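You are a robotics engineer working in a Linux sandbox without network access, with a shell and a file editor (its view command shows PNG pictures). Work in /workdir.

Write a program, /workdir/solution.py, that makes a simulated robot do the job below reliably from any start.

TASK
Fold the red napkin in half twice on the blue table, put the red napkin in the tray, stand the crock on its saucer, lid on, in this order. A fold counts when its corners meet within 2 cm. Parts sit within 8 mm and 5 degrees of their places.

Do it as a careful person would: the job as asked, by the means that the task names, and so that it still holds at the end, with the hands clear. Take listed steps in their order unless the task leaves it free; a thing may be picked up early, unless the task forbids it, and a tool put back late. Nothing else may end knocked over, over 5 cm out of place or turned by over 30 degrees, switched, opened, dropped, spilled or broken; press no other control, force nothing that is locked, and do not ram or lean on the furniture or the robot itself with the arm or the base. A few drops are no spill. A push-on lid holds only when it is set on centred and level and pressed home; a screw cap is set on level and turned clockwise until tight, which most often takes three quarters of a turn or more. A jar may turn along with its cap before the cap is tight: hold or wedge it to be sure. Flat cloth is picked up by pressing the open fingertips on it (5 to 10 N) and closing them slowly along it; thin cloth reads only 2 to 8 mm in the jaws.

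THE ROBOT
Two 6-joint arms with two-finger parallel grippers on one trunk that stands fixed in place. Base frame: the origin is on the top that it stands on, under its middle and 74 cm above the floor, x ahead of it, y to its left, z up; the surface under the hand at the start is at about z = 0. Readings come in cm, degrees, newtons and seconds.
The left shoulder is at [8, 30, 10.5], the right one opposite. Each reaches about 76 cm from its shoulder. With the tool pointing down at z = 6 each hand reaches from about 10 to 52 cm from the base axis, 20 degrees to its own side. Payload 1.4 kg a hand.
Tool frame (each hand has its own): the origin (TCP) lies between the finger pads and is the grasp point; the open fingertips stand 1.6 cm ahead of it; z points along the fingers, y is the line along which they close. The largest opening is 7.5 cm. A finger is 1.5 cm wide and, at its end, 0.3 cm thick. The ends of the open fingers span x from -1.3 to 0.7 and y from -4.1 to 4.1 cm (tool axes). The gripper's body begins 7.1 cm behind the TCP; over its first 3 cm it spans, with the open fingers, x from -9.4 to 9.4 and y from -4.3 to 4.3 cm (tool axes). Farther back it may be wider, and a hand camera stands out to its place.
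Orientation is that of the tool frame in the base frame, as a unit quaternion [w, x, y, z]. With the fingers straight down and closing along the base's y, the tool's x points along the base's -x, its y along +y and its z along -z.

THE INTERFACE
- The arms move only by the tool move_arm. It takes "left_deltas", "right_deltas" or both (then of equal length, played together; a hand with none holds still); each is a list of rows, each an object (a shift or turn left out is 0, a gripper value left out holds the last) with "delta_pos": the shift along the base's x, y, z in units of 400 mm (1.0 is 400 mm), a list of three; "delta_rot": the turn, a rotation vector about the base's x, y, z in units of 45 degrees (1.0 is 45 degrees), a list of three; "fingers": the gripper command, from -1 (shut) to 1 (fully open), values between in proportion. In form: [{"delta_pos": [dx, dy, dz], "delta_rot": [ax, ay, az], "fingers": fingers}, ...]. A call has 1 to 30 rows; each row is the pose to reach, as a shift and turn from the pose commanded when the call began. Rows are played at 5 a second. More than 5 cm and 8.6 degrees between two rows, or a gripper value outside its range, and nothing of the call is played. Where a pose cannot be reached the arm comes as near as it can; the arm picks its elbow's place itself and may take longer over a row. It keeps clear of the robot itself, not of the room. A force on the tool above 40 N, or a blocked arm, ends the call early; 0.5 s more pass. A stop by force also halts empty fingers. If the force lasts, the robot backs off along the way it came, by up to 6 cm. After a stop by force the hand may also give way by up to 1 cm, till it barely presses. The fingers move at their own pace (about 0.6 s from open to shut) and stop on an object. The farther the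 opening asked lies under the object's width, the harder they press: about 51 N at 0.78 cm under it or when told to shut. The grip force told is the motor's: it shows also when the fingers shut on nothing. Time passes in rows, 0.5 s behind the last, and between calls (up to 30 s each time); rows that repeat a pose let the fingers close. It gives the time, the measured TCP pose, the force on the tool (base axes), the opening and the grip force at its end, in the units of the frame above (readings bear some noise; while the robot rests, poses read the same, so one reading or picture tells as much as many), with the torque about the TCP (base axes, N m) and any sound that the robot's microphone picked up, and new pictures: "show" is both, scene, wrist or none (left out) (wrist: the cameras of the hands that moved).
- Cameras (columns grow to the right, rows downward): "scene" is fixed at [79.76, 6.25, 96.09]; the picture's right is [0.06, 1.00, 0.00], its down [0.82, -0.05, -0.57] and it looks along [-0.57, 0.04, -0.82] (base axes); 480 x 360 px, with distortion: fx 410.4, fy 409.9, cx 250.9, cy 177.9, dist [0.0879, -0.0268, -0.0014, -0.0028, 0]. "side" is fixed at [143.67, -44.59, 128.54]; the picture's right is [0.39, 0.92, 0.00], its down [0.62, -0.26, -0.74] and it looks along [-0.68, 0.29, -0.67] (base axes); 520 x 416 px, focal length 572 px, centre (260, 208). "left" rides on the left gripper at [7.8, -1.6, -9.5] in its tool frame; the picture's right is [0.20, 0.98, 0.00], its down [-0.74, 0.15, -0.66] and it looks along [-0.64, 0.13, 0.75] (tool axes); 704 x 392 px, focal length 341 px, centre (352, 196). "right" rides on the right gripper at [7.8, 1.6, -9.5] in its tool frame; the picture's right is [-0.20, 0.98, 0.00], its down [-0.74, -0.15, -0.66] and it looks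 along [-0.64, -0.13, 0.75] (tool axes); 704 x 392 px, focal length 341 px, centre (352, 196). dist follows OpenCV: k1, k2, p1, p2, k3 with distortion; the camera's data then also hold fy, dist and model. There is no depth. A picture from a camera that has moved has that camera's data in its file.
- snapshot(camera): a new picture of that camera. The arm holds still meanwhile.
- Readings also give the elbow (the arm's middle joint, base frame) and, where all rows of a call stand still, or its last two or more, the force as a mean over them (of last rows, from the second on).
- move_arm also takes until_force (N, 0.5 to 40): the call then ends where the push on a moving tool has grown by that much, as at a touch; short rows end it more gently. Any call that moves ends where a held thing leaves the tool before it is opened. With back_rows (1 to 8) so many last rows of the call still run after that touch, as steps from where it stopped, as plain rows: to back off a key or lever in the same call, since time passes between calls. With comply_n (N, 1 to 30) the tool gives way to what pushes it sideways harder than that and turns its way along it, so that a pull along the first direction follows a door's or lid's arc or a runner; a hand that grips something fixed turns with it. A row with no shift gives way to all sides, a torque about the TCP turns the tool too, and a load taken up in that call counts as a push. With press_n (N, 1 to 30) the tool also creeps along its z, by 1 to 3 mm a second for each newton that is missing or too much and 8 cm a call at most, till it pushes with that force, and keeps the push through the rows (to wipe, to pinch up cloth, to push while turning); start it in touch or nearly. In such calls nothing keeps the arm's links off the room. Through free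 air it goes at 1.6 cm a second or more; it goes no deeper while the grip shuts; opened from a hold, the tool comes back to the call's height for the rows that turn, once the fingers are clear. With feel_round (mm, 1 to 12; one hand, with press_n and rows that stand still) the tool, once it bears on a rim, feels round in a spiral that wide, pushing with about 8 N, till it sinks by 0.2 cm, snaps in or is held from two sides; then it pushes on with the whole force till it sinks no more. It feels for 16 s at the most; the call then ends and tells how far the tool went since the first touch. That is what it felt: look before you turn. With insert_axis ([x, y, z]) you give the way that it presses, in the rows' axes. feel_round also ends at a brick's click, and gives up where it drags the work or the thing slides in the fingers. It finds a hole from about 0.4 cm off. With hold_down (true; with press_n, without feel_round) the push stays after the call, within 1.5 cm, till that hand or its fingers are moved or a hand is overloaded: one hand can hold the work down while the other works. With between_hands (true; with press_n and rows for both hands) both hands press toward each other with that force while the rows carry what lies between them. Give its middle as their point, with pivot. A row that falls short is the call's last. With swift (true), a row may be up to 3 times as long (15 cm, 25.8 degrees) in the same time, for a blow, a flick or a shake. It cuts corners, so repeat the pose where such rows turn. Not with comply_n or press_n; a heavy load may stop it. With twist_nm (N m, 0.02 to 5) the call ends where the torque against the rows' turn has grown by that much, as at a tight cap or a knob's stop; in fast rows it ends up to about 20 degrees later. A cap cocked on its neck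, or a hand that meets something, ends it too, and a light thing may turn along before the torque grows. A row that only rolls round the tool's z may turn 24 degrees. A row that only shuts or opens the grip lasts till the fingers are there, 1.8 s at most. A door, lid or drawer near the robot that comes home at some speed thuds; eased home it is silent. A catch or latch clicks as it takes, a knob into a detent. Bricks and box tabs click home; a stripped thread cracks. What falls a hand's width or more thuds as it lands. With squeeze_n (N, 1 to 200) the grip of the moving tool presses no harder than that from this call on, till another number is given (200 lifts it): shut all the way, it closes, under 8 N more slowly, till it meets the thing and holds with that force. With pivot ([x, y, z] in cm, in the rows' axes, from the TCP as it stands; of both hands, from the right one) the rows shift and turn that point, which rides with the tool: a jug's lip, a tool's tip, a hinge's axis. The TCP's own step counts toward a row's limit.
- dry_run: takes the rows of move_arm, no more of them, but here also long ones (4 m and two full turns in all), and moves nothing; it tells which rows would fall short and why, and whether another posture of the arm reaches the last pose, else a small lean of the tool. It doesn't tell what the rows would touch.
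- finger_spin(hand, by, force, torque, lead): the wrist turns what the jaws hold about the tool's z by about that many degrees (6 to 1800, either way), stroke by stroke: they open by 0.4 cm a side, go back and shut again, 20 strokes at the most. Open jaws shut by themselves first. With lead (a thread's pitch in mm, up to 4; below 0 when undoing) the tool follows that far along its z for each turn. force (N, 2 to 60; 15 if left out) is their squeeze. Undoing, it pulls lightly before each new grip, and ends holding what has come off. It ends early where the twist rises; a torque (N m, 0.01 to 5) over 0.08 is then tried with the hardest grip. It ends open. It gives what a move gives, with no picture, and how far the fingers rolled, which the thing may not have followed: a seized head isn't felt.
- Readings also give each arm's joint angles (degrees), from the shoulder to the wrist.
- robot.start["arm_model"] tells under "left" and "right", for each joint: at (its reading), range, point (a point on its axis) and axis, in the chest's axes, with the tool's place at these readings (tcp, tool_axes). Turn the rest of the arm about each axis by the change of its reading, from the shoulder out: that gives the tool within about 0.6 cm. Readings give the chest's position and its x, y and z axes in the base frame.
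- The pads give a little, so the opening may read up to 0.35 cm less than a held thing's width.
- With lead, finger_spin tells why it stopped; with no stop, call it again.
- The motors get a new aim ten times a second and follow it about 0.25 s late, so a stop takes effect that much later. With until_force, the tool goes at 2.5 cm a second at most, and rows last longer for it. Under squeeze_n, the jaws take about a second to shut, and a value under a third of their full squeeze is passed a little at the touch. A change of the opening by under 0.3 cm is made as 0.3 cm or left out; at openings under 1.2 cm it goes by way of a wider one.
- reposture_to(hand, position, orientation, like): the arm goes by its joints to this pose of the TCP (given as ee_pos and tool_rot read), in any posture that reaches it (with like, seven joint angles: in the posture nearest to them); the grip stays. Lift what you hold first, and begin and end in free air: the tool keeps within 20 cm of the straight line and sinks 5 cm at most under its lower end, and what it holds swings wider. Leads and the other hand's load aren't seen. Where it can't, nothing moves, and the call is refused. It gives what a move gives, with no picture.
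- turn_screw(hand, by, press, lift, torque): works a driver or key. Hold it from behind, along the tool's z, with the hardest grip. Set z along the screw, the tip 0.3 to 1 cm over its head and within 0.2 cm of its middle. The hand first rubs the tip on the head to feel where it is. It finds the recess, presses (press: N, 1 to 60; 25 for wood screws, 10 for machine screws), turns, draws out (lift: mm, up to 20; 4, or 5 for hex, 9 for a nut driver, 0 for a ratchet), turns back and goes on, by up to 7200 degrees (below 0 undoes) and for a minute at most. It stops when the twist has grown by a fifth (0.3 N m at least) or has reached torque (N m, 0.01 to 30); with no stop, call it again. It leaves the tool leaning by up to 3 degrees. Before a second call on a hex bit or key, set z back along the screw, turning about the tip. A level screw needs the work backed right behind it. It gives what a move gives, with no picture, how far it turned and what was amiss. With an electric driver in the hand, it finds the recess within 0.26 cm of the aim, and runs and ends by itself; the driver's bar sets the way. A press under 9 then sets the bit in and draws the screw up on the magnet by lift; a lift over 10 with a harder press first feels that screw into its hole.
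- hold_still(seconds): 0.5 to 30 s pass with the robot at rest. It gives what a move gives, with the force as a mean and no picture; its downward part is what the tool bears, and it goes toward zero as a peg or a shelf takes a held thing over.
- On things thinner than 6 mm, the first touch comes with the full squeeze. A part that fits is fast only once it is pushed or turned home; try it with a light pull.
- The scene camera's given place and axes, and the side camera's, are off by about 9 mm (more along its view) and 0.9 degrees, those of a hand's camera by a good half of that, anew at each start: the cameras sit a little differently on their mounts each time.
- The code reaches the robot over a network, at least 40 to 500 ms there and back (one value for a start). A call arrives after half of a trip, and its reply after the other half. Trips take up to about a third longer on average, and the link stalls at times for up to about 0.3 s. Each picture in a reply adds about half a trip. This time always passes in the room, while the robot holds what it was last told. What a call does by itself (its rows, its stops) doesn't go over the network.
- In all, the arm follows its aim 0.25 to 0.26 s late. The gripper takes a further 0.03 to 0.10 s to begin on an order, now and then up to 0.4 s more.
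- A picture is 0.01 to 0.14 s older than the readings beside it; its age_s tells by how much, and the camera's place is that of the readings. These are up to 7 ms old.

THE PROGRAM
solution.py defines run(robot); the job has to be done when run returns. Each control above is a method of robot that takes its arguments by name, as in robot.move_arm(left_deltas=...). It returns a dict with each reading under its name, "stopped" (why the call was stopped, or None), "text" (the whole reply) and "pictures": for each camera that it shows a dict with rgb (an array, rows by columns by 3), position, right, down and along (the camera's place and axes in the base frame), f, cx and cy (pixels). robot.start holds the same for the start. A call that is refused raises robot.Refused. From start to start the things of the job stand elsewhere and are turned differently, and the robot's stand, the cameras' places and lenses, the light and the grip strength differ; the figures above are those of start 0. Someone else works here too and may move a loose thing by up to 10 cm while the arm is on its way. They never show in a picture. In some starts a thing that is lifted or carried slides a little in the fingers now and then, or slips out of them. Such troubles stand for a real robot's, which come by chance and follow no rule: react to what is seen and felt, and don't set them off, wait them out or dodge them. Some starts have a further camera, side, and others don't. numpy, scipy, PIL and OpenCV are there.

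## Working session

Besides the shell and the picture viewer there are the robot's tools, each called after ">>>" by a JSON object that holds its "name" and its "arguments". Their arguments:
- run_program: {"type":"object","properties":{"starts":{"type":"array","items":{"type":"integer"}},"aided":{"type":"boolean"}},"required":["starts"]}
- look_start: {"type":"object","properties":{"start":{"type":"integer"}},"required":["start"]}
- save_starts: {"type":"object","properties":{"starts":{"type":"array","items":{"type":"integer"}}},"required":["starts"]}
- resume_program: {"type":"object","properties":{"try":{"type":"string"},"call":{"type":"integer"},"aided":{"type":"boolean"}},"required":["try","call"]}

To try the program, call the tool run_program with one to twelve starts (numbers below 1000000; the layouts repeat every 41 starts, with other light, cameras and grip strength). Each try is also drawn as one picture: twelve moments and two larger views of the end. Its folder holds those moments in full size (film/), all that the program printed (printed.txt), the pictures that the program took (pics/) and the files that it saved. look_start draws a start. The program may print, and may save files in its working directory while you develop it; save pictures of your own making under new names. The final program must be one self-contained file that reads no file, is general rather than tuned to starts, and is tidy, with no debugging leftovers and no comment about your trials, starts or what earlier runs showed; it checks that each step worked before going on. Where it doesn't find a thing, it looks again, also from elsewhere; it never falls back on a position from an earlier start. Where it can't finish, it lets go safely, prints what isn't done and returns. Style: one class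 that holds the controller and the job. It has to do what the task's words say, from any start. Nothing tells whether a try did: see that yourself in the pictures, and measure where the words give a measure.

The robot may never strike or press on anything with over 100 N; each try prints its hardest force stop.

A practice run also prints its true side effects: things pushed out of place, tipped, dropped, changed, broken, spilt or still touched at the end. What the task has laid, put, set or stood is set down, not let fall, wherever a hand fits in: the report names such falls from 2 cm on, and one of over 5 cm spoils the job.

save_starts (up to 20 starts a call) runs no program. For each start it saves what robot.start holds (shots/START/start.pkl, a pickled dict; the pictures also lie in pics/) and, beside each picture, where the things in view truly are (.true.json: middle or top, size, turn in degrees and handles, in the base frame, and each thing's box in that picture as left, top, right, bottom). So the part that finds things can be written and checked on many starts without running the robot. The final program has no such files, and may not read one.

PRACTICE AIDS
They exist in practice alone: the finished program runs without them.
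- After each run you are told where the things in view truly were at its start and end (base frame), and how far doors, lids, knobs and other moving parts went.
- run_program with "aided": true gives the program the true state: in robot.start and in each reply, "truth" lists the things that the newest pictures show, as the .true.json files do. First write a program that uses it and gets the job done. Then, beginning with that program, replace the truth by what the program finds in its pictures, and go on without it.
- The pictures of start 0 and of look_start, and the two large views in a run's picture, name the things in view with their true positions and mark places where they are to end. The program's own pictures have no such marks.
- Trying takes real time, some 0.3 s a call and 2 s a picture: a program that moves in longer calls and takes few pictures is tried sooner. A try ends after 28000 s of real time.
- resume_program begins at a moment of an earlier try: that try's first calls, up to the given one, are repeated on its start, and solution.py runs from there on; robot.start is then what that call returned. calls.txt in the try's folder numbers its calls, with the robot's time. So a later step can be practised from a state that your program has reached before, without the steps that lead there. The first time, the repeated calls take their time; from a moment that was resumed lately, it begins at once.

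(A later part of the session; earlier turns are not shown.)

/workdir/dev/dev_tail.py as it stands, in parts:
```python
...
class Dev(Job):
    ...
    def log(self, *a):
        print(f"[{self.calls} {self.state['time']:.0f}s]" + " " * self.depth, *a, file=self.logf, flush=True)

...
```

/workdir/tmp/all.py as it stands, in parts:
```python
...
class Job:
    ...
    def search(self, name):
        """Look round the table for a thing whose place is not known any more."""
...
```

```bash
cd /workdir; cat dev/p6_fold.py dev/p7_crock.py dev/p8_job.py dev/main.py
```

```text
    # ------------------------------------------------------------ folding

    def carry_over(self, hands, way, goals, tilt=30):
        """Carry the pinched side over in an arc and let it go; goals() tells where the fingertips are to end by now."""
        def poses(hand, goal, stops):
            """The tool's x turns over with the cloth, but is kept from standing steeply."""
            start, x = starts[hand], first[hand]
            half, level = np.linalg.norm(goal - start) / 2, np.sign(x @ axis) * abs(x[:2] @ way) ** 3 * axis
            return [(vec(*(start + s * (goal - start)), max(z * half, 2.3)),
                     aligned(turn(axis, slope) @ x + math.sin(math.radians(slope)) * level, turn(axis, tilt * s) @ -UP))
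                    for s, z, slope in stops]
        axis, starts = np.cross(UP, vec(*way, 0)), {h: self.tip(h)[:2] for h in hands}
        first = {h: unit(self.pose(h)[1][:, 0] * (1, 1, 0)) for h in hands}
        for stops in (((0.2, 0.45, 60), (0.5, 0.9, 90)), ((0.75, 0.52, 120), (0.9, 0.25, 155), (1, 0, 180))):
            ways = {h: poses(h, goal, stops) for h, goal in goals().items()}
            self.carry(ways, step=2.2)
        turns = {h: self.true(h, self.aimed(h))[1] for h in hands}
        self.settle({h: (ways[h][-1][0] - 1.6 * R[:, 2], R) for h, R in turns.items()}, tries=2)
        self.let_go(hands, 3.0)

    def folded(self, guess, height):
        """The outline of the folded napkin, and its corners in the order of those guessed."""
        shape = self.map_napkin(HANDS, ring(guess.mean(0), 0.4 * sides(guess).max() + 4, height), sharp=6.0)
        box = corners(shape, self.axes[:, 0])
        box = min((np.roll(box, k, 0)[::step] for k in range(4) for step in (1, -1)), key=lambda b: np.linalg.norm(b - guess))
        self.loose = box[:1] if sides(guess).max() < 24 else box[list(FAR)]
        return shape, box

    def check_fold(self, box, hems, height, limit):
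        """See that the corners meet where the top layer's hems are given, stroking them if not; the outline's corners."""
        size, limit = np.tile(vec(1, len(hems)) * SIDE / 2, 2), limit + self.lenience
        for angle in (15, 75, None):
            shape, box = self.folded(box, height)
            misshapen = max(np.abs(sides(box) - size).max() - 0.6, ragged(shape.rim, box))
            apart = [k for k, hem in hems.items() if misfit(shape, box, k, hem) > limit]
            if not apart and misshapen < max(1.6, limit + 0.2):
                return box
            if misshapen > 4.5 or angle is None:
                raise Unfinished("the napkin's corners do not meet")
            self.smooth([over_corner(box, k, angle) for k in apart or hems])

    def fold_once(self, square, grips):
        """Carry the near corners of the flat napkin over to the far ones, which the pinch draws along a little."""
        def goals():
            found = followed(before, self.look("scene"), square[list(FAR)])
            ends.extend([] if found is None else [found])
            if not ends:
                raise Unfinished("the napkin has left its place")
            return {h: ends[-1].mean(0) + (side * span / 2 + aside, -2.75) @ square_to(ends[-1], way) for h, side in zip(HANDS, (1, -1))}

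        def doubled(far):
            return far[[0, 0, 1, 1]] - np.outer((0, 1, 1, 0), SIDE / 2 * square_to(far, way)[1])
        way, ends = unit(square[0] + square[3] - square[1] - square[2]), []
        # The top layer will lie inside the second fold, which pushes it out at the end that is carried over then.
        box = doubled(square[list(FAR)])
        aside = 0.4 if self.second_fold(box, self.shifts(box))[3][0] else -0.4
        self.rest(*HANDS)
        before = self.look("scene")
        self.take_side(grips)
        span = np.linalg.norm(self.tip("left") - self.tip("right"))
        if span < SIDE - 4.5:
            raise Unfinished("the napkin was not taken by its corners")
        self.carry_over(HANDS, way, goals)
        self.loose = ends[-1]
        return doubled(ends[-1])

    def awkward(self, hand, points):
        return np.maximum(0, np.abs(np.linalg.norm(np.reshape(points, (-1, 2)) - BASE[hand], axis=1) - 33) - 9).sum()

    def haul(self, hand, point):
        """How awkward it is for a hand to take the napkin at a point and bring it to the tray."""
        return self.awkward(hand, point) + 3 * max(0, np.linalg.norm(self.places["tray"][:2] - BASE[hand]) - 52)

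    def second_fold(self, box, shifts):
        """The best way to fold the doubled napkin after one of these shifts: shift, hand, grip, and which corners go to which."""
        options = []
        for n, (shift, cost) in enumerate(shifts):
            middle = box.mean(0) + shift
            cost += min(self.haul(h, middle) for h in HANDS) / 2
            for ks in ((0, 1, 3, 2), (3, 2, 0, 1)):
                ends = (box[list(ks)] + shift).reshape(2, 2, 2).mean(1)
                facing = unit(ends[0] - middle) @ unit(self.places["tray"][:2] - middle)
                options += [(cost + self.awkward(h, ends) + 40 * max(0, 0.3 - facing), n, h, ks) for h in HANDS]
        for _, n, hand, ks in sorted(options):
            start, end = (box[list(ks)] + shifts[n][0]).reshape(2, 2, 2)
            way, rested = square_to(start, end[0] - start[0])[1], REST[OTHER[hand]]
            grip = self.edge_grip(hand, start.mean(0), way, 6.0, 2, other=rested, askew=10)
            if grip and self.stance(hand, end.mean(0) - 4 * way, way, 3.0, rested, askew=10) is not None:
                return shifts[n][0], hand, grip, ks
        raise Unfinished("the doubled napkin is out of reach")

    def trail(self, hand, box):
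        """The best way to draw the quartered napkin by its closed corner into the tray: cost, places and headings."""
        tray, inner = self.places["tray"], diagonal(box, 2)
        spot = box[2] + NIP * inner
        last, bend, back, first, ahead = np.reshape(np.meshgrid(
            tray[2] + np.arange(45, 360, 90), np.arange(-80, 81, 40), (10, 20, 32), np.arange(-70, 71, 35), (5, 14, 26)), (5, -1))
        ways = np.array([toward(last)])
        for _ in range(3):
            end = tray[:2] + (11.9 - NIP) * ways[-1]
            path = bezier([spot, spot + ahead[:, None] * toward(heading(-inner) + first), end - back[:, None] * toward(last + bend), end], 25)
            ways = trailing(path, -inner, 14.0)
        across = ways[..., ::-1] * (-1, 1)
        cloth = np.array([path + (NIP - a) * ways + b * across for a, b in ((0, 0), (5.5, 5.5), (5.5, -5.5), (11, 11), (11, -11), (13, 0), (21, 0))])
        steps, arm = np.diff(path, axis=0), path - BASE[hand]
        lengths, reach = np.linalg.norm(steps, axis=2), np.linalg.norm(arm, axis=2)
        yaws = np.degrees(np.unwrap(np.arctan2(ways[..., 1], ways[..., 0]), axis=0))
        rolls = yaws - np.degrees(np.arctan2(arm[..., 1], arm[..., 0]))
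        room = np.min([self.clearance(cloth, ("crock", "lid")), self.edge_distance(cloth) + 4,
                       1 + distance_to("saucer", self.places["saucer"], cloth) / 5], axis=(0, 1))
        cost = 0.05 * lengths.sum(0) + 0.02 * np.abs(np.diff(yaws, axis=0)).sum(0)
        cost += 6 * np.maximum(distance_to("tray", tray, cloth[:, -1]).max(0) + 3.2, 0)
        cost += (lengths * np.maximum(np.minimum(room[0], 1.5) - room[1:], 0)).sum(0)
        cost += 3 * np.maximum(0.2 * lengths - (steps * ways[:-1]).sum(2), 0).sum(0)
        cost += 2 * np.maximum(np.abs(reach - 38) - 19, 0).max(0) + 0.2 * np.maximum(np.ptp(rolls, axis=0) - 150, 0)
        best = cost.argmin()
        return cost[best], path[:, best], yaws[:, best], rolls[0, best] - (rolls[:, best].max() + rolls[:, best].min()) / 2

    def tray_grip(self, box, shifts):
        """The best way to take the quartered napkin to the tray after one of these shifts: shift, hand, grip and trail."""
        inner, options = diagonal(box, 2), []
        near = sorted(shifts, key=lambda s: s[1] + min(self.haul(h, box[2] + s[0]) for h in HANDS))
        for shift, cost in shifts[:1] + near[:60:6]:
            for hand in HANDS:
                point, across = box[2] + shift + NIP * inner, vec(-inner[1], inner[0])
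                least = 8 * shift.any() + cost * shift.any() + self.haul(hand, point) / 2
                if least < min([o[0] for o in options], default=60):
                    toil, path, yaws, roll = self.trail(hand, box + shift)
                    R = self.stance(hand, point, across, 6.5, REST[OTHER[hand]], askew=10, roll=roll)
                    if R is not None:
                        options.append((least + toil, shift, hand, Grip(point, R, across), path, yaws))
        if not options:
            raise Unfinished("the folded napkin is out of reach")
        return min(options, key=lambda o: o[0])[1:]

    def square_up(self, box, hems):
        """Bring the doubled napkin to a good place for its second fold, stroke its corners flat and check them."""
        box = self.folded(self.shove(box, self.second_fold(box, self.shifts(box))[0]), 0.6)[1]
        for angle in (75, 45):
            self.smooth([over_corner(box, k, angle) for k in FAR])
        for again in (True, False):
            box = self.check_fold(box, {0: hems[[0, 1]], 3: hems[[2, 1]]}, 0.6, 1.25)
            shift = self.second_fold(box, self.shifts(box))[0]
            if not again or not shift.any():
                return box
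            box = self.shove(box, shift)

    def fold_again(self, box, hems):
        """Carry one end of the doubled napkin over to the other.

        Gives its corners then, from the open one along that end, and the hems of the corner that lies on top.
        """
        def goals():
            found = followed(before, self.look("scene"), ends[0])
            ends.extend([] if found is None else [found])
            return {hand: ends[-1][0] + inset @ square_to(ends[-1], way)}
        _, hand, grip, ks = self.second_fold(box, [(np.zeros(2), 0)])
        start, *ends = box[list(ks)].reshape(2, 2, 2)
        self.rest(*HANDS)
        before = self.look("scene")
        spot = self.pinch({hand: grip}, 6.0, within=0.15)[hand][:2]
        if self.width(hand) <= 0.11:
            raise Unfinished("the doubled napkin could not be pinched")
        way = square_to(start + ends[0], grip.way)[1]
        inset = square_to(start, way) @ (spot - start[0]) * (1, -1) + (0.4, 0.15)
        self.carry_over([hand], way, goals)
        box, hem = np.vstack([ends[-1], ends[-1][::-1] - SIDE / 2 * way]), hems[[min(ks[0], 2), 3]]
        self.loose = box[:1]
        self.smooth([(box[:2].mean(0) - way, -way)])
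        self.smooth([over_corner(box, 0)])
        return self.check_fold(box, {0: hem}, 1.0, 1.65), hem

    def to_tray(self, box, hem):
        """Nip the quartered napkin's closed corner from both sides and draw it over the rim into the middle of the tray."""
        self.locate("tray", self.nearer_hand("tray"))
        shift, hand, grip, path, yaws = self.tray_grip(box, self.shifts(box))
        if shift.any():
            box = self.folded(self.shove(box, shift), 1.0)[1]
            _, hand, grip, path, yaws = self.tray_grip(box, [(np.zeros(2), 0)])
        self.rest(OTHER[hand])
        self.pinch({hand: grip}, 6.5, share=0, within=0.15, firmer=-0.4)
        if self.width(hand) <= 0.11:
            raise Unfinished("the folded napkin could not be pinched")
        turns = heading(self.pose(hand)[1][:, 1]) - 90 + yaws - yaws[0]
        heights = np.minimum(1.5 + np.linalg.norm(path - path[-1], axis=1) / 2, 5.5)
        heights = np.maximum(heights, 10 - np.maximum(self.clearance(path, ("crock", "lid")) - 4, 0) * 2)
        self.carry({hand: [(vec(*path[k], heights[k]), tool(turns[k])) for k in range(2, 25, 2)]}, step=2.0)
        self.let_go([hand], 3.0)
        box = self.places["tray"][:2] + (box - box.mean(0)) @ turn(UP, yaws[0] - yaws[-1])[:2, :2]
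        box = self.check_fold(box, {0: hem}, 1.6, 1.8)
        if distance_to("tray", self.places["tray"], box).max() > -0.6:
            raise Unfinished("the napkin did not get into the tray")
        return box

    def fold_and_store(self):
        shape, square, grips = self.spread()
        pattern = hems(shape, square)
        box = self.square_up(self.fold_once(square, grips), pattern)
        return self.to_tray(*self.fold_again(box, pattern))

    # ------------------------------------------------------------ the crockery

    def locate(self, name, hand):
        """Measure from close by where a rigid thing stands, looking for it if it has left its place; the picture that shows it."""
        used, views = [], []
        for _ in range(6):
            place = self.places[name]
            used.append(self.lookout(hand, outline(name, place)[::4], 0.0, used))
            views += self.visit({hand: used[-1]}, 0.0)
            found = measure(views[-1:], name, place)
            if found is not None and np.linalg.norm(found[:2] - place[:2]) < 1.5:
                self.places[name] = found
                return views[-1]
            if found is None:
                views.append(self.look("scene"))
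                found = self.spotted(views, name)
            if found is not None:
                self.places[name] = found
            elif len(used) == 3:
                self.search(name)
        raise Unfinished(f"the {name} is not to be seen")

    def grasp(self, name, hand, side, lean, yaw, place):
        """The tool's pose on the crock's rim or the lid's knob, when its foot is at a place."""
        aside, height, depth = GRASPS[name][:3]
        R = tool(heading(place[:2] - BASE[hand]) + yaw, lean)
        # The fingers widen to one side, and the crock's round wall centres itself on them.
        wider = abs(aside) / 5 * (0.82 - lean / 40) * unit(R[:, 0] * (1, 1, 0))
        return place + height * UP + side * aside * R[:, 1] - depth * R[:, 2] + wider, R

    def way_over(self, name, hand, start, goal):
        """A way round the arm's base from above one place to above another, just high enough to pass the other things."""
        polar = [(np.linalg.norm(p[:2] - BASE[hand]), heading(p[:2] - BASE[hand])) for p in (start, goal)]
        count = 2 + int(np.linalg.norm(goal[:2] - start[:2]) / 2.5)
        way = np.array([vec(*BASE[hand], 0) + r * turn(UP, a)[:, 0] for r, a in np.linspace(*polar, count)])
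        for other in STUFF:
            if other != name:
                top = self.places[other][2] + SIZES[other][1] if other in SIZES else TRAY[1]
                passing = distance_to(other, self.places[other], way[:, :2]) < SIZES[name][0] + 3.5
                way[:, 2] = np.maximum(way[:, 2], top * passing)
        return way + 1.8 * UP

    def plan_move(self, name, start, goal):
        """Hand, side of the rim, lean and first and last yaw with which a thing gets to a goal upright; or None."""
        others = [[*self.places[n][:2], self.places[n][2] + z, r] for n, z, r in (("crock", 2, 6.5), ("lid", 0, 4.5))
                  if n != name and np.linalg.norm(self.places[n][:2] - start[:2]) > 3]

        def fits(yaw, place):
            balls = self.exactly(hand, *self.grasp(name, hand, side, lean, yaw, place), margin=2.5)
            return balls is not None and gap(balls, rested) > APART and (not others or gap(balls[6:-1], np.array(others)) > 0.3)
        for hand in sorted(HANDS, key=lambda h: max(np.linalg.norm(p[:2] - BASE[h]) for p in (start, goal))):
            rested, way = body(OTHER[hand], REST[OTHER[hand]]), self.way_over(name, hand, start, goal)
            for lean in (0, 5, 10, 15, 20, 25, 30, 35, 40, 45, -10, -20):
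                options = []
                for side in (1, -1):
                    first, last = ([yaw for yaw in range(-100, 101, 20) if all(fits(yaw, p + z * UP) for z in (-1, 4))]
                                   for p in (start, goal))
                    options += [(abs(a - b) + abs(a) + abs(b), side, a, b) for a in first for b in last]
                for _, side, a, b in sorted(options)[:40]:
                    if all(map(fits, np.linspace(a, b, len(way)), way)):
                        return hand, side, lean, a, b
        return None

    def move(self, name, goal, base=None):
        """Take the crock or the lid and set its foot down at a goal, perhaps on a base; False if it was missed or lost."""
        plan = self.plan_move(name, self.places[name], goal)
        if plan is None:
            raise Unfinished(f"the {name} cannot be reached")
        hand, side, lean, first, last = plan
        opening, thinnest = GRASPS[name][3:]
        pose = lambda place, yaw=first: self.grasp(name, hand, side, lean, yaw, place)
        held = lambda: self.holds(hand) and self.width(hand) > thinnest
        start, placed = self.places[name], False
        self.swing({OTHER[hand]: REST[OTHER[hand]], hand: self.command(hand, *self.within_reach(hand, *pose(start + 9 * UP)))},
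                   {hand: opening})
        self.glide({hand: [pose(start + 4.2 * UP)]}, step=2.5)
        self.settle({hand: pose(start + 4.2 * UP)}, tries=2)
        seen = measure([self.look(hand)], name, start)
        if not self.watch(self.look("scene")) and (seen is None or np.linalg.norm(seen - start) < 1.5):
            start = start if seen is None else seen
            self.settle({hand: pose(start + 4.2 * UP)})
            if self.nudge({hand: -4.2 * UP}, step=1.0):
                self.settle({hand: pose(start)}, tries=2)
                self.hold({hand: 0}, 2)
        if held():
            way = self.way_over(name, hand, start, goal)
            self.glide({hand: [pose(way[0])]}, step=1.5)
            self.settle({hand: pose(way[0])}, within=0.4, tries=2)
            sag = (self.true(hand, self.aimed(hand))[0][2] - self.pose(hand)[0][2]) * UP
            poses = [pose(p + sag, yaw) for p, yaw in zip(way, np.linspace(first, last, len(way)))]
            if held() and self.glide({hand: poses[1:]}, step=2.2) and held():
                if base and self.watch(self.look("scene"), [base]):
                    goal = vec(*self.places[base][:2], goal[2])
                    self.glide({hand: [pose(vec(*goal[:2], way[-1][2]) + sag, last)]}, step=2.2)
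                self.set_down(name, hand, lambda place: pose(place, last), goal, way[-1][2])
                self.places[name], placed = np.array(goal), True
        self.hold({hand: opening})
        self.nudge({hand: 4 * UP})
        p, R = self.pose(hand)
        self.glide({hand: [self.within_reach(hand, p + 5 * UP, R)]})
        return placed

    def set_down(self, name, hand, pose, goal, height):
        """From above the goal: see how the thing sits in the fingers, centre it and lower it till it stands."""
        over = goal + 1.6 * UP
        self.nudge({hand: (over[2] - height) * UP}, step=1.0)
        self.settle({hand: pose(over)})
        seen = measure([self.look(hand)], name, over + self.pose(hand)[0] - pose(over)[0])
        if seen is not None and (1.2 if name == "crock" else 0) < np.linalg.norm(seen - over) < 2.5:
            self.settle({hand: (self.pose(hand)[0] + (over - seen) * (1, 1, 0), pose(over)[1])}, within=0.1)
        self.nudge({hand: -2.5 * UP}, step=0.4, rest=1)

    def nearer_hand(self, name):
        return min(HANDS, key=lambda h: np.linalg.norm(self.places[name][:2] - BASE[h]))

    def stack(self, name, base, rise):
        """Set one thing centred on another, its foot so much higher."""
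        for _ in range(6):
            if np.linalg.norm((self.places[name] - self.places[base])[:2]) > 5:
                self.locate(base, self.nearer_hand(base))
                self.locate(name, self.nearer_hand(name))
            goal = self.places[base] + rise * UP
            if self.plan_move(name, self.places[name], goal) is None:
                reach = lambda xy: np.linalg.norm(xy - BASE[self.nearer_hand(base)], axis=2)
                self.park(name, lambda xy: np.abs(reach(xy) - 38), goal)
                self.locate(name, self.nearer_hand(name))
            placed = self.move(name, goal, base)
            view = self.locate(name, self.nearer_hand(name))
            under = measure([view], base, self.places[base]) if base == "saucer" else None
            if under is not None and np.linalg.norm(under - self.places[base]) < 2:
                self.places[base] = under
            if placed and np.linalg.norm((self.places[name] - self.places[base])[:2]) < 0.5:
                return
        raise Unfinished(f"the {name} is not centred on the {base}")

    def park(self, name, cost, goal=None):
        """Stand the crock or the lid at a free place of little cost, from which it gets on to a goal if one is given."""
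        xy, room = self.room([n for n in STUFF if n != name])
        cost = cost(xy) + 0.3 * np.linalg.norm(xy - self.places[name][:2], axis=2) + 6 * np.maximum(SIZES[name][0] + 3 - room, 0)
        free = [vec(*p, 0) for p in xy.reshape(-1, 2)[np.argsort(cost.ravel())[:3000:40]]]
        for _ in range(4):
            self.locate(name, self.nearer_hand(name))
            place = next((p for p in free if self.plan_move(name, self.places[name], p)
                          and (goal is None or self.plan_move(name, p, goal))), None)
            if place is None or self.move(name, place):
                return

    def make_way(self, name):
        """Stand the crock or the lid clear of the napkin and of where that is to be laid out."""
        def cost(xy):
            beside = np.abs((xy - self.middle[:2]) @ self.axes[:2, :2]).max(2) - SIDE / 2 - 3
            apart = np.linalg.norm(xy - self.places["napkin"][:2], axis=2) - 11
            return 6 * np.maximum(SIZES[name][0] + 3 - np.minimum(beside, apart), 0)
        self.park(name, cost)

    # ------------------------------------------------------------ the job

    def prepare(self):
        self.survey()
        self.make_room()

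    def make_room(self):
        for name in self.plan_zone():
            self.make_way(name)
        self.disturbed = False

    def napkin(self, attempts=7):
        """Fold the napkin twice and put it in the tray; from the beginning again if a check fails."""
        for left in reversed(range(attempts)):
            try:
                return self.fold_and_store()
            except Unfinished:
                self.put_down()
                if not left:
                    raise
                self.lenience = min(0.4, self.lenience + 0.1)
                self.search("napkin")

    def do(self):
        steps = [("finding the things", self.prepare),
                 ("folding the napkin and putting it in the tray", self.napkin),
                 ("standing the crock on its saucer", lambda: self.stack("crock", "saucer", WELL)),
                 ("putting the lid on", lambda: self.stack("lid", "crock", SEAT))]
        try:
            while steps:
                steps[0][1]()
                steps.pop(0)
        except Unfinished as trouble:
            print(f"Stopped: {trouble}. Not done: {'; '.join(name for name, _ in steps)}.")
            self.put_down()
        self.swing(REST)


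def run(robot):
    Job(robot).do()
```

```bash
cd /workdir; cat dev/x36.py; cat dev/dev_tail.py | head -120; cat tmp/v.sh tmp/sp.sh tmp/ed.py; sed -n 1,80p tmp/rep.py
```

```text
def spy(j):
    """Logs the truth round strokes, tugs and measurements."""
    S = dict(ids=None, stage="", frame=None)
    plain = {n: getattr(j, n) for n in ("fold_once", "fold_again", "to_tray", "folded", "smooth", "second_fold", "carry", "spread", "trail")}
    plain["misfit"] = misfit

    def note(tag, look=True):
        if not j.truth or S["ids"] is None:
            return
        if look:
            j.look("scene")
        C = own(j)[S["ids"]]
        ev(j, "note", what=tag, **S)
        if S["stage"] == "doubled":
            F = square_to(C[[0, 3], :2], j.truth["red napkin"]["centre"][:2] - C[0, :2]) * [[-1], [1]]
            j.log("P", S["stage"], tag, meet(j)[0], np.round(np.r_[F @ (C[1] - C[0])[:2], C[1, 2], C[0, 2]], 1), np.round(np.r_[F @ (C[2] - C[3])[:2] * (-1, 1), C[2, 2], C[3, 2]], 1))
        elif S["frame"] is not None:
            j.log("P", S["stage"], tag, meet(j)[1], *[np.round(np.r_[S["frame"] @ (c - C[0])[:2], c[2] - C[0, 2]], 1) for c in C[1:]], "A z", C[0, 2], "top", j.truth["red napkin"]["top_z"])

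    def spread():
        S.update(ids=None, stage="", frame=None)
        return plain["spread"]()

    def fold_once(square, grips):
        if j.truth:
            S.update(ids=[int(np.linalg.norm(own(j)[:, :2] - c, axis=1).argmin()) for c in square], stage="doubled")
        r = plain["fold_once"](square, grips)
        note("folded")
        return r

    def second_fold(box, shifts):
        r = plain["second_fold"](box, shifts)
        if len(shifts) == 1 and S["ids"] and S["stage"] == "quartered" and r[3][0] == 0:
            S["ids"] = S["ids"][::-1]
        return r

    def fold_again(box, hems):
        S["stage"] = "quartered"
        if j.truth and int(os.getcwd().split("start")[-1]) % 41 in EASY:
            j.lenience = 1.5
        return plain["fold_again"](box, hems)

    def to_tray(box, hem):
        S["stage"] = "tray"
        return plain["to_tray"](box, hem)

    def folded(guess, height):
        r = plain["folded"](guess, height)
        if S["stage"] != "doubled":
            S["frame"] = corner_axes(r[1], 0)
        note("mapped", False)
        return r

    def smooth(ends):
        if S["stage"] == "quartered":
            if S["frame"] is None:
                way = ends[0][1]
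                side = vec(-way[1], way[0])
                S["frame"] = np.array([way, side * np.sign(side @ (j.truth["red napkin"]["centre"][:2] - own(j)[S["ids"][0], :2]))]) if j.truth else None
            note("unstroked")
        plain["smooth"](ends)

    def carry(*a, **kw):
        if S["stage"] == "tray":
            note("pinched")
        return plain["carry"](*a, **kw)

    def spy_misfit(shape, box, k, hem):
        r = plain["misfit"](shape, box, k, hem)
        if j.truth and S["ids"]:
            ev(j, "misfit", box=box, k=k, hem=hem, found=r, **S)
        j.log("P  misfit", k, f"{r:.2f}", "top", top_corner(shape, box[k], corner_axes(box, k), hem), "sides", np.round(sides(box), 1), f"ragged {ragged(shape.rim, box):.1f}")
        return r

    def spy_followed(before, after, points):
        r = plain["followed"](before, after, points)
        j.log("followed", None if r is None else brief(r - points))
        return r
    plain["followed"] = followed
    globals()["followed"] = spy_followed
    globals()["misfit"] = spy_misfit
    for n, f in list(locals().items()):
        if n in plain and n != "misfit":
            setattr(j, n, f)
    play = j.play

    def timed(*a, **kw):
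        if j.truth and j.state["time"] > LIMIT:
            raise RuntimeError("time")
        return play(*a, **kw)
    j.play = timed


def experiment(j):
    spy(j)
    try:
        j.do()
        print("end", round(j.state["time"]))
    except RuntimeError as e:
        print("stopped", e)




import pickle, time, traceback, os
np.set_printoptions(precision=2, suppress=True, linewidth=200)
NAMES = {"saucer": "saucer", "lid": "crock lid", "crock": "soup crock", "tray": "tray", "napkin": "red napkin"}


class Spy:
    """Passes calls on to the robot and notes what comes back."""
    def __init__(self, robot, job):
        self._r, self._j, self.start, self.Refused = robot, job, robot.start, robot.Refused

    def __getattr__(self, name):
        def call(**kw):
            r = getattr(self._r, name)(**kw)
            self._j.note(name, kw, r)
            return r
        return call


def brief(x):
    if isinstance(x, np.ndarray):
        return str(np.round(x, 1).tolist()) if x.size < 10 else "..."
    if isinstance(x, dict) and "rgb" in x:
        return "view"
    if isinstance(x, dict):
        return "{" + " ".join(f"{k[0]}:{brief(v)}" for k, v in x.items()) + "}"
    if isinstance(x, Shape):
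        return f"shape{x.area:.0f}"
    if isinstance(x, (tuple, list)):
        return "(" + " ".join(brief(v) for v in x if not (isinstance(v, np.ndarray) and v.shape == (3, 3))) + ")"
    if isinstance(x, float):
        return f"{x:.2f}"
    return "" if callable(x) else str(x)


class Dev(Job):
    def __init__(self, robot):
        self.truth, self.calls, self.shots, self.t0, self.depth = {}, 0, 0, time.time(), 0
        self.logf = open("log.txt", "w")
        self.trace = open("trace.pkl", "wb")
        super().__init__(Spy(robot, self))
        self.calls = -1
        self.note("start", {}, robot.start)

    def note(self, name, kw, r):
        self.calls += 1
        for t in r.get("truth") or []:
            old = self.truth.get(t["name"])
            if old and t["name"] in ("saucer", "crock lid", "soup crock", "tray") and np.linalg.norm(np.subtract(old["centre"], t["centre"])) > 0.25:
                self.log("   moved", t["name"], old["centre"], t["centre"], "tilt", t["tilt"])
            self.truth[t["name"]] = t
        if name not in ("snapshot", "start"):
            extra = [l[:220] for l in r["text"].split("\n") if not l.startswith(("left_", "right_", "time", "chest", "left joints", "right joints", "stops so far"))]
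            if extra:
                self.log("   !", name, extra)
            if "left_ee_pos" in r:
                pickle.dump(("move", self.calls, {h: self.aimed(h) for h in HANDS}, {k: v for k, v in r.items() if k not in ("pictures", "text")}), self.trace)

    def log(self, *a):
        print(f"[{self.calls} {self.state['time']:.0f}s]" + " " * self.depth, *a, file=self.logf, flush=True)

    def view(self, name, picture):
        v = super().view(name, picture)
        pickle.dump(("view", self.calls, name, {k: x for k, x in picture.items() if k != "rgb"}, {k: x for k, x in self.state.items() if k not in ("pictures", "text")},
                     {k: x.copy() for k, x in self.errors.items()}, {k: None if x is None else np.array(x) for k, x in self.places.items()}, dict(self.truth)), self.trace)
        self.trace.flush()
        v["call"] = self.calls
        return v

    def say(self, h, tag=""):
        p, R = self.pose(h)
        self.log(tag, h, p, "lag", self.reading(h)[0] - self.aim[h][0], "F", self.state.get(h + "_mean force", self.state[h + "_force"]), "w", self.width(h))

    def nap(self, tag=""):
        t = self.truth.get("red napkin")
        if t:
            C = np.array(t["own_corners"])
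            d = lambda a, b: round(float(np.linalg.norm(C[a] - C[b])), 1)
            self.log("   nap", tag, t["own_corners"], t["lies_open"], t["top_z"], "sides", d(0, 1), d(2, 3), "|", d(1, 2), d(3, 0), "diag", d(0, 2), d(1, 3))
            return C

    def report_places(self):
        self.log("errors", self.errors["left"], self.errors["right"])
        if self.truth:
            self.log("place err", *[f"{n} {self.places[n][:2] - self.truth[NAMES[n]]['centre'][:2]}" for n in STUFF], "yaw", self.places["tray"][2])

    def survey(self):
        super().survey()
        self.report_places()

    def plan_zone(self):
        r = super().plan_zone()
        self.log("zone", self.middle, heading(self.axes[:, 0]), self.near, r)
        pickle.dump(("zone", self.calls, dict(middle=self.middle, axes=self.axes, near=self.near, far=self.far, inside=self.inside)), self.trace)
        return r

    def map_napkin(self, hands, guess, matters=None, **kw):
        shape = super().map_napkin(hands, guess, matters, **kw)
        box = corners(shape, self.axes[:, 0])
        self.log(f"map area {shape.area:.0f}", "box", brief(box), "sides", sides(box), "blunt", blunt(shape, box), f"ragged {ragged(shape.rim, box):.2f}")
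        self.nap()
        pickle.dump(("shape", self.calls, tuple(shape), self.truth.get("red napkin")), self.trace)
        return shape

    def pinch(self, grips, opening, *a, **kw):
        spots = super().pinch(grips, opening, *a, **kw)
        for h in grips:
            R = grips[h][1]
            self.log("pinch", h, brief(grips[h][0]), "at", spots[h], "op", opening, "y", brief(R[:, 1]), "z", brief(R[:, 2]), "w", self.width(h), offs(self, h))
        return spots

    def let_go(self, hands, *a):
        self.log("let_go", {h: brief(self.tip(h)) for h in hands}); self.nap("held")
        return super().let_go(hands, *a)

    def locate(self, name, hand):
        view = super().locate(name, hand); p = self.places[name]
        t = self.truth.get(NAMES[name])
        self.log("locate", name, hand, p, *(["err", p[:2] - t["centre"][:2], "foot", t["foot_top_z"], "tilt", t["tilt"]] if t else []))
#!/bin/bash
cd /workdir; cp dev/$1 dev/xv.py; echo "$2" >> dev/xv.py; dev/build.sh xv.py
#!/bin/bash
# sp.sh RUNGLOB [from,to]: course of the spreading
for d in runs/$1; do echo "== $d"; grep "map area\|> take_side\|> shove\|> smooth\|> open_out\|> draw_out\|< lay_out\| X \|> fold_once\|> spread\|pinch " $d/log.txt | sed 's/\[[0-9]* \([0-9]*\)s\]/\1/; s/ y \[.*\] w / w /; s/ at \[.*\] op/ op/; s/  */ /g; s/map area/A/; s/box \[.*\]\] sides/s/; s/\([0-9]\.[0-9]\)[0-9]*/\1/g; s/> take_side.*/TS/; s/> smooth ()//; s/> smooth.*/SM/; s/> shove .*\]\] /SHOVE /; s/blunt/b/; s/ragged/r/; s/pinch \(.\)[a-z]* \[\([0-9]*\)\.., \(-*[0-9]*\)\..\] op ... w/P\1 \2,\3/; s/corner /c/; s/\[ /[/g; s/ \]/]/g; s/< lay_out/LAY/; s/> //' | sed -n "${2:-1,200}p" | awk 'NF>1{ if ($2=="A") printf "\n%s", $0; else {$1=""; printf " |%s", $0} }' ; echo; done
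def edit(p, pairs):
    p='/workdir/'+p; s=open(p).read()
    for a,b in pairs:
        assert s.count(a)==1,(p,a,s.count(a))
        s=s.replace(a,b)
    open(p,'w').write(s)
def between(p,a,b,new):
    p='/workdir/'+p; s=open(p).read(); i=s.index(a); k=s.index(b,i) if b else len(s)
    open(p,'w').write(s[:i]+new+s[k:])
import json,glob,pickle,sys,os
open('/workdir/tmp/all.py','w').write(''.join(open(_f).read() for _f in sorted(glob.glob('/workdir/dev/p[0-9]*.py')))); exec(compile(open('/workdir/tmp/all.py').read(),'/workdir/tmp/all.py','exec'))
np.set_printoptions(precision=2,suppress=True,linewidth=200)
NAMES = {"saucer": "saucer", "lid": "crock lid", "crock": "soup crock", "tray": "tray", "napkin": "red napkin"}
def things(s):
    T={}
    for f in glob.glob(f'/workdir/shots/{s}/pics/*.true.json') or glob.glob(f'/workdir/shots/{s%41}/pics/*.true.json'):
        for t in json.load(open(f))['things']: T[t['name']]=t
    return T
class FakeRobot:
    def __init__(s,start): s.start=start
def trace(run):
    out=[]
    with open(f'/workdir/runs/{run}/trace.pkl','rb') as f:
        while True:
            try: out.append(pickle.load(f))
            except Exception: return out
def replay(run,calls=None,fresh=False):
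    """job, views as they were (or with zero errors when fresh)"""
    tr=[t for t in trace(run) if t[0]=='view']; j=Job(FakeRobot(tr[0][4])); V=[]
    files={n:iter(sorted(glob.glob(f'/workdir/runs/{run}/pics/*_{n}.png'),key=lambda f:int(f.split('/')[-1].split('_')[0]))[-sum(t[2]==n for t in tr):]) for n in ('left','right','scene','side')}
    for _,call,name,pic,state,errors,places,truth in tr:
        f=next(files[name])
        if calls is not None and call not in calls: continue
        j.state=state
        if not fresh: j.errors=errors; j.places=places
        v=j.view(name,dict(pic,rgb=cv2.imread(f)[...,::-1].copy())); v['call']=call; v['truth']=truth; v['places']=places; V.append(v)
    return j,V
def montage(ims,cols,scale=1,out='/workdir/tmp/m.png'):
    ims=[cv2.resize(i,None,fx=scale,fy=scale,interpolation=cv2.INTER_AREA if scale<1 else cv2.INTER_CUBIC) for i in ims]
    H=max(i.shape[0] for i in ims);W=max(i.shape[1] for i in ims); M=np.zeros((-(-len(ims)//cols)*H,cols*W,3),np.uint8)
    for k,i in enumerate(ims): M[k//cols*H:k//cols*H+i.shape[0],k%cols*W:k%cols*W+i.shape[1]]=i if i.ndim==3 else i[...,None]
    cv2.imwrite(out,M[...,::-1])
```

```bash
cd /workdir; for d in runs/061_*; do s=${d##*start}; echo "== $s L$((s%41)) $(tail -1 $d/printed.txt | cut -c1-80)"; grep " X \|> fold_once\|> fold_again\|> to_tray\|> stack\|> spread\|< to_tray" $d/log.txt | sed 's/\[[0-9]* \([0-9]*\)s\] */\1 /; s/> \([a-z_]*\).*/\1/; s/< to_tray.*/TRAYOK/; s/ X [a-z_]* / X /; s/the napkin//' | awk '{k=$0; sub(/^[0-9]* /,"",k); if (k!=p) printf "%s | ", substr($0,1,40); p=k}'; echo; done; sed -n 120,200p dev/dev_tail.py; cat tmp/mock.py | head -80
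```

```text
== 1878 L33 end 865
28 spread | 199 fold_once | 243 X a hand did not get to  | 260 spread | 293 fold_once | 374 fold_again | 439 X 's corners do not meet | 445 spread | 638 fold_once | 716 fold_again | 768 to_tray | 803 TRAYOK | 803 stack | 
== 1887 L1 stopped time
28 spread | 394 fold_once | 417 X  slipped out of the fingers | 430 spread | 546 fold_once | 576 X  was not taken by its corners | 586 spread | 670 fold_once | 810 X 's corners do not meet | 817 spread | 
== 1892 L6 stopped time
56 spread | 254 fold_once | 379 X 's corners do not meet | 386 spread | 650 X  slipped out of the fingers | 662 spread | 
== 1893 L7 stopped time
27 spread | 283 fold_once | 316 X  was not taken by its corners | 327 spread | 394 fold_once | 434 X  was not taken by its corners | 443 spread | 546 fold_once | 563 X  slipped out of the fingers | 576 spread | 881 fold_once | 
== 1898 L12 stopped time
22 spread | 617 X  slipped out of the fingers | 627 spread | 
== 1903 L17 stopped time
55 spread | 315 fold_once | 436 X 's corners do not meet | 442 spread | 
== 1904 L18 stopped time
28 spread | 755 X  would not lie flat | 762 spread | 
== 1905 L19 stopped time
26 spread | 759 X  would not lie flat | 766 spread | 
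== 1906 L20 end 785
68 spread | 237 X  slipped out of the fingers | 252 spread | 454 fold_once | 548 fold_again | 597 to_tray | 646 TRAYOK | 646 stack | 778 X the crock is not centred on the sa | 
== 1912 L26 stopped time
25 spread | 680 fold_once | 776 fold_again | 818 to_tray | 872 X 's corners do not meet | 878 spread | 
== 1915 L29 end 520
22 spread | 244 fold_once | 342 fold_again | 388 to_tray | 439 TRAYOK | 439 stack | 
== 1918 L32 stopped time
25 spread | 761 fold_once | 843 fold_again | 887 X 's corners do not meet | 893 spread | 
        self.log("locate", name, hand, p, *(["err", p[:2] - t["centre"][:2], "foot", t["foot_top_z"], "tilt", t["tilt"]] if t else []))
        return view

    def watch(self, *a):
        moved = super().watch(*a)
        if moved:
            self.log("WATCH", {n: self.places[n] for n in moved})
        return moved

    def set_down(self, name, hand, *a):
        self.look(hand)
        super().set_down(name, hand, *a)
        self.say(hand, "down")
        t = self.truth.get(NAMES[name])
        if t:
            self.log("down", t["centre"], t["foot_top_z"], t["tilt"])


def traced(name):
    inner = getattr(Dev, name)

    def call(self, *a, **kw):
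        self.log(">", name, *map(brief, a))
        self.depth += 1
        try:
            r = inner(self, *a, **kw)
        except Unfinished as e:
            self.log("X", name, e)
            raise
        finally:
            self.depth -= 1
        if r is not None:
            self.log("<", name, brief(r))
        return r
    setattr(Dev, name, call)


for _n in ("spread", "open_out", "draw_out", "lay_out", "take_side", "shove", "smooth", "fold_once", "square_up", "fold_again", "to_tray", "put_down", "stack", "move", "make_way", "lay", "park"):
    if hasattr(Dev, _n):
        traced(_n)


def offs(j, h):
    if "red napkin" not in j.truth:
        return ""
    d = np.linalg.norm(np.array(j.truth["red napkin"]["own_corners"]) - j.tip(h), axis=1)
    return f"corner {d.argmin()} at {d.min():.1f}"


def run(robot):
    job = Dev(robot)
    try:
        experiment(job)
    except Exception:
        job.log(traceback.format_exc())
        print("EXC")
    job.log("real", round(time.time() - job.t0))
"""Kinematic dry run of the whole job on the layouts' true places."""
exec(open('/workdir/tmp/rep.py').read())
import traceback, time
def fake_places(j,s):
    T=things(s)
    for n in RIMS: j.places[n]=vec(*T[NAMES[n]]['centre'][:2],0)
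    j.places['tray']=vec(*T['tray']['centre'][:2],T['tray']['yaw'],-0.5)
    j.places['napkin']=vec(*T['red napkin']['centre'][:2],0)
    t=([v for k,v in T.items() if 'table' in k]+[dict(top=[T['tray']['centre'][0]-18.5,T['tray']['centre'][1]-35],yaw=90)])[0]; xy=plane(MAP_ORIGIN,MAP_STEP,MAP_SHAPE,0)[...,:2]
    c=t.get('centre') or t.get('top'); loc=np.abs((xy-c[:2])@turn(UP,t['yaw'])[:2,:2]); j.top=((loc[...,0]<69.5)&(loc[...,1]<37)).astype(np.uint8); j.inside=depth_map(j.top)
class MockRobot:
    class Refused(Exception): pass
    def __init__(s):
        st=pickle.load(open('/workdir/shots/0/start.pkl','rb')); s.start={k:v for k,v in st.items() if k!='pictures'}; s.st=dict(s.start); s.notes=[]; s.stage=''; s.t=0; s.thick=0.2
    def reposture_to(s,**kw): return s.st
    def move_arm(s,swift=False,**kw):
        st=dict(s.st,stopped=None,text=''); n=0; tracks={}
        for h in HANDS:
            p0,R0=vec(*s.st[h+'_ee_pos']),from_quat(s.st[h+'_tool_rot']); rows=kw.get(h+'_deltas'); tracks[h]=[joints(h,p0,R0)]
            if not rows: continue
            pp,RR=p0,R0; n=len(rows); tracks[h]=[]
            for r in rows:
                p=p0+40*vec(*r['delta_pos']); R=Rotation.from_rotvec(45*vec(*r['delta_rot']),degrees=True).as_matrix()@R0
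                k=3 if swift else 1
                if np.linalg.norm(p-pp)>5*k or np.linalg.norm(rotvec(R@RR.T))>8.6*k: s.notes.append((s.stage,'ROW',h,np.linalg.norm(p-pp).round(1),np.linalg.norm(rotvec(R@RR.T)).round(1)))
                assert -1<=r['fingers']<=1
                pp,RR=p,R; q=joints(h,p,R); tracks[h].append(q)
                if slack(q)<-1: s.notes.append((s.stage,'limit',h,np.round(q).tolist()))
                if gap(body(h,q)[7:],np.vstack([body(h,q)[:2],[*BASE[h],4,5]]))<-0.3 or gap(body(h,q)[2:],POLE)<3: s.notes.append((s.stage,'self',h))
            st[h+'_ee_pos']=p.tolist(); st[h+'_tool_rot']=to_quat(R); w=(r['fingers']+1)*3.75
            st[h+'_width']=w if w>0 else (s.st[h+'_width'] if s.st[h+'_width']<0.1 or s.st[h+'_width']==s.thick else (s.thick if p[2]<3.5 or s.thick>0.41 and p[2]<12 else 0))
        g=min(gap(body('left',tracks['left'][min(i,len(tracks['left'])-1)]),body('right',tracks['right'][min(i,len(tracks['right'])-1)])) for i in range(n))
        if g<3: s.notes.append((s.stage,'gap',round(g,1)))
        if g<3 and os.environ.get('V'):
            for i in range(n):
                q=[tracks[h][min(i,len(tracks[h])-1)] for h in HANDS]; a,b=body('left',q[0]),body('right',q[1]); D=np.linalg.norm(a[:,None,:3]-b[None,:,:3],axis=2)-a[:,None,3]-b[None,:,3]
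                if D.min()==g: print(s.stage,i,n,round(g,1),np.unravel_index(D.argmin(),D.shape),a[-1,:3].round(),b[-1,:3].round(),np.round(q[0]),np.round(q[1]))
        s.t+=0.2*n+0.9; s.st=st; return st
def poly(P):
    P=np.array(P)[:,:2]; pts=plane(P.mean(0)-40,CELL,(CELLS,CELLS),0)[...,:2]; m=np.zeros((CELLS,CELLS),np.uint8)
    cv2.fillPoly(m,[np.round((P-pts[0,0])/CELL).astype(np.int32)[:,::-1]],1); return shape_of(pts,m,m*1.0)
class Mock(Job):
    def look(s,name): return None
    def command(s,hand,p,R):
        try: return super().command(hand,p,R)
        except Unfinished:
            raise Unfinished(f"reach {hand} {p} r {np.linalg.norm(p[:2]-BASE[hand]):.0f} az {heading(p[:2]-BASE[hand]):.0f} y {R[:,1]} z {R[:,2]}")
    def survey(s): s.swing(REST)
    def locate(s,name,hand):
        s.visit({hand:s.lookout(hand,outline(name,s.places[name])[::4],0.0)},0.0); return s.places[name]
    def rect(s,c,a,b,R=None):
        R=s.axes if R is None else R
        return [c+R@vec(u*a/2,v*b/2,0) for u,v in ((1,1),(-1,1),(-1,-1),(1,-1))]
    def map_napkin(s,hands,guess,matters=None,sharp=0):
        hand=min(hands,key=lambda h: np.linalg.norm(guess.mean(0)[:2]-BASE[h])); s.visit({hand:s.lookout(hand,guess,0.0)},0.0)
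        F=s.far; k=s.lastk=s.script.pop(0); o=vec(*s.off,0)
        if k=='half' and s.robot.stage=='map_napkin' and sharp==0: raise Unfinished('NOT FLAT')
        if k=='half' and guess[0,2]>0.9: k='quarter' if guess[0,2]<1.5 else 'tray'
        if k=='heap':
            if np.linalg.norm(s.places['napkin'][:2]-BASE[s.near])>57: s.script.insert(0,'heap'); P=ring(s.places['napkin'],8); s.places['napkin']=s.middle; return poly(P)
            return poly(ring(s.places['napkin'],8)*1+np.random.default_rng(0).normal(0,.3,(48,3)))
        if k=='drag': return poly([s.at(-4,-20,0,F),s.at(6,0,0,F),s.at(1,10,0,F),s.at(-8,0,0,F)])
        if k=='tri': return poly([s.at(-13,-18,0,F),s.at(8,0,0,F),s.at(-13,18,0,F)])
        if k=='near': return poly(s.rect(s.at(-1,0,0,F)+o,24,31))
        if k=='messy': return poly(s.rect(s.at(-1,0,0,F)+o,28,31))
        if k=='skew': return poly(s.rect(s.at(1,0,0,F),28,28))
        if k=='flat': return poly(s.rect(s.middle+o,31.2,31.2))
        if k=='half': return poly(s.rect(guess.mean(0),15.4,31))
        if k=='quarter': return poly(s.rect(guess.mean(0),15.4,15.4))
        if k=='tray': return poly(s.rect(vec(*s.places['tray'][:2],0),15.4,15.4,turn(UP,s.places['tray'][2])))
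    def stretch(s,middle,turns,span):
        span=36 if s.script[0]=='tri' else 29
        s.carry({h:[(middle+s.axes[:,1]*side*(span+2)/2,turns[h])] for h,side in zip(HANDS,(1,-1))}); return span
    def watch(s,*a): return []
    def second_fold(s,box,shifts):
        r=super().second_fold(box,shifts); s.robot.notes.append(('f2',r[0].round().astype(int).tolist(),r[1][0]+'WRONG'*(r[3][0]==3)) if r[0].any() or len(shifts)==1 else ('',)); return r
    def tray_grip(s,box,shifts):
        r=super().tray_grip(box,shifts); s.robot.notes.append(('T',r[0].round().astype(int).tolist(),r[1][0],round(s.trail(r[1],box+r[0])[0],1),round(r[4][0]),round(r[4][-1]))); s.drag=(box+r[0],r[3],r[4]); return r
    def check_fold(s,box,hems,height,limit): return s.folded(box,height)[1]
    def make_way(s,name): s.robot.notes.append(('MAKEWAY',name)); super().make_way(name)
```

```bash
cd /workdir; cat > tmp/apx.py <<'E'
import glob,re,numpy as np,collections
rows=[]
for f in sorted(glob.glob('runs/0[3-6]*/log.txt')):
    L=open(f).read().split('\n')
    if len(L)<300: continue
    last=None; prev=None; span=None; area=0
    for i,l in enumerate(L):
        m=re.search(r'pinch (left|right) .* op (\S+) .* w (\S+) corner (\d) at (\S+)',l)
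        if m: last=(m[1],float(m[2]),float(m[3]),float(m[5]),i)
        m=re.search(r'< lay_out (\S+)',l)
        if m and last:
            sp=float(m[1])
            nxt=L[i+1]
            mm=re.search(r'let_go \{(.):\[(.*?)\]\}',nxt)
            if mm and 'nap held' in L[i+2] and last[0][0]==mm[1] and span is not None and i-span[1]<40:
                tip=np.array(eval('['+mm[2]+']')); C=np.array(eval(re.search(r'(\[\[.*\]\])',L[i+2])[1]))
                d=np.sort(np.linalg.norm(C-tip,axis=1))
                a=[re.search(r'map area (\d+)',x) for x in L[i:i+12]]; a=[int(x[1]) for x in a if x]
                rows.append((f[5:18],span[0],last[1],last[2],last[3],d[0],d[1],sp,a[0] if a else 0))
            span=(sp,i)
        if 'draw_out' in l or 'take_side' in l: span=None
print(len(rows))
for r in sorted(rows,key=lambda r:r[3]):
    if r[1]>33: print(r[0][:3],r[0][-4:],'prev %.0f op %.0f w %.2f d %.1f %.1f span %.0f A %d'%(r[1],r[2],r[3],r[5],r[6],r[7],r[8]),'BOTH' if r[6]<9 else '')
E
python3 tmp/apx.py | tail -90 | paste - - | cut -c1-150
```

```text
0	
```

```bash
cd /workdir; grep -A14 "> open_out" runs/061_start1918/log.txt | head -24 | cut -c1-220
```

```text
[65 100s]  > open_out
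[65 100s]   > lay_out
[71 113s]   < lay_out 36.73
[71 113s]   let_go {'right': '[24.6, -36.0, 4.0]'}
[71 113s]      nap held [[23.3, -35.7, 4.6], [41.0, -17.2, 0.3], [24.5, 0.2, 0.1], [39.3, -16.7, 0.1]] 0.36 5.9 sides 26.0 22.5 | 24.0 25.2 diag 36.2 1.8
[77 119s]   map area 408 box [[24.8, 3.6], [13.7, -4.1], [22.9, -36.2], [44.5, -22.7]] sides [13.52 33.44 25.54 32.86] blunt [0.86 8.63 1.31 6.17] ragged 7.23
[77 119s]      nap  [[24.9, -34.5, 0.1], [41.1, -17.3, 0.3], [25.3, 0.7, 0.1], [39.4, -16.6, 0.1]] 0.37 4.5 sides 23.6 22.3 | 24.0 23.0 diag 35.2 1.8
[83 128s]   pinch right [39.5, -17.8] at [ 37.48 -17.47  -0.05] op 4.0 y [-1.0, 0.2, 0.0] z [-0.0, 0.0, -1.0] w 0.23 corner 1 at 1.1
[83 128s]   > lay_out
[88 141s]   < lay_out 23.53
[88 141s]   let_go {'right': '[23.9, -29.5, 1.8]'}
[88 141s]      nap held [[42.3, -26.1, 1.0], [24.8, -29.3, 2.5], [25.7, -6.8, 0.1], [38.1, -5.5, 0.3]] 0.48 4.0 sides 17.9 12.5 | 22.6 21.0 diag 25.5 27.4
[94 146s]   map area 489 box [[39.4, -5.5], [19.2, -7.1], [20.1, -30.9], [43.4, -28.4]] sides [20.22 23.83 23.4  23.25] blunt [1.33 3.35 1.52 1.14] ragged 1.97
[94 146s]      nap  [[42.3, -26.1, 1.0], [26.4, -29.7, 1.0], [26.1, -6.1, 0.1], [38.2, -5.4, 0.4]] 0.48 3.5 sides 16.3 12.1 | 23.6 21.1 diag 25.8 27.0
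[102 157s]   pinch right [41.9, -26.9] at [ 40.62 -25.74  -0.13] op 4.0 y [-0.8, 0.6, 0.0] z [-0.0, 0.0, -1.0] w 0.23 corner 0 at 1.3
--
[169 256s]  > open_out
[169 256s]   > lay_out
[174 268s]   < lay_out 39.61
[174 268s]   let_go {'right': '[24.2, -38.0, 3.8]'}
[174 268s]      nap held [[22.7, -37.7, 4.8], [36.9, -17.9, 2.3], [25.8, 0.2, 4.1], [39.6, -19.3, 0.1]] 0.39 5.1 sides 24.5 24.2 | 21.3 25.4 diag 38.0 3.8
[180 274s]   map area 489 box [[39.1, 5.9], [18.6, 5.9], [18.6, -35.4], [39.9, -35.4]] sides [20.5  41.25 21.29 41.26] blunt [14.36  3.4   0.73 11.65] ragged 9.51
[180 274s]      nap  [[20.0, -37.2, 0.1], [37.0, -17.6, 2.3], [25.8, 0.2, 4.1], [39.5, -19.1, 0.1]] 0.42 4.1 sides 26.0 24.0 | 21.1 26.6 diag 38.1 3.7
[186 283s]   pinch right [38.5, -18.0] at [ 36.48 -18.13  -0.07] op 4.0 y [-1.0, -0.2, 0.0] z [-0.0, -0.0, -1.0] w 0.16 corner 1 at 0.7
```

```bash
cd /workdir; sed -i "s/mm=re.search(r'let_go \\\\{(.):\\\\\[(.\*?)\\\\\]\\\\}',nxt)/mm=re.search(r\"let_go .'(.)[a-z]*': '.(.*?).'.\$\",nxt)/" tmp/apx.py; grep -n "mm=re" tmp/apx.py; python3 tmp/apx.py | tail -100 | paste - - | cut -c1-150
```

```text
14:            mm=re.search(r"let_go .'(.)[a-z]*': '.(.*?).'.$",nxt)
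0	
```

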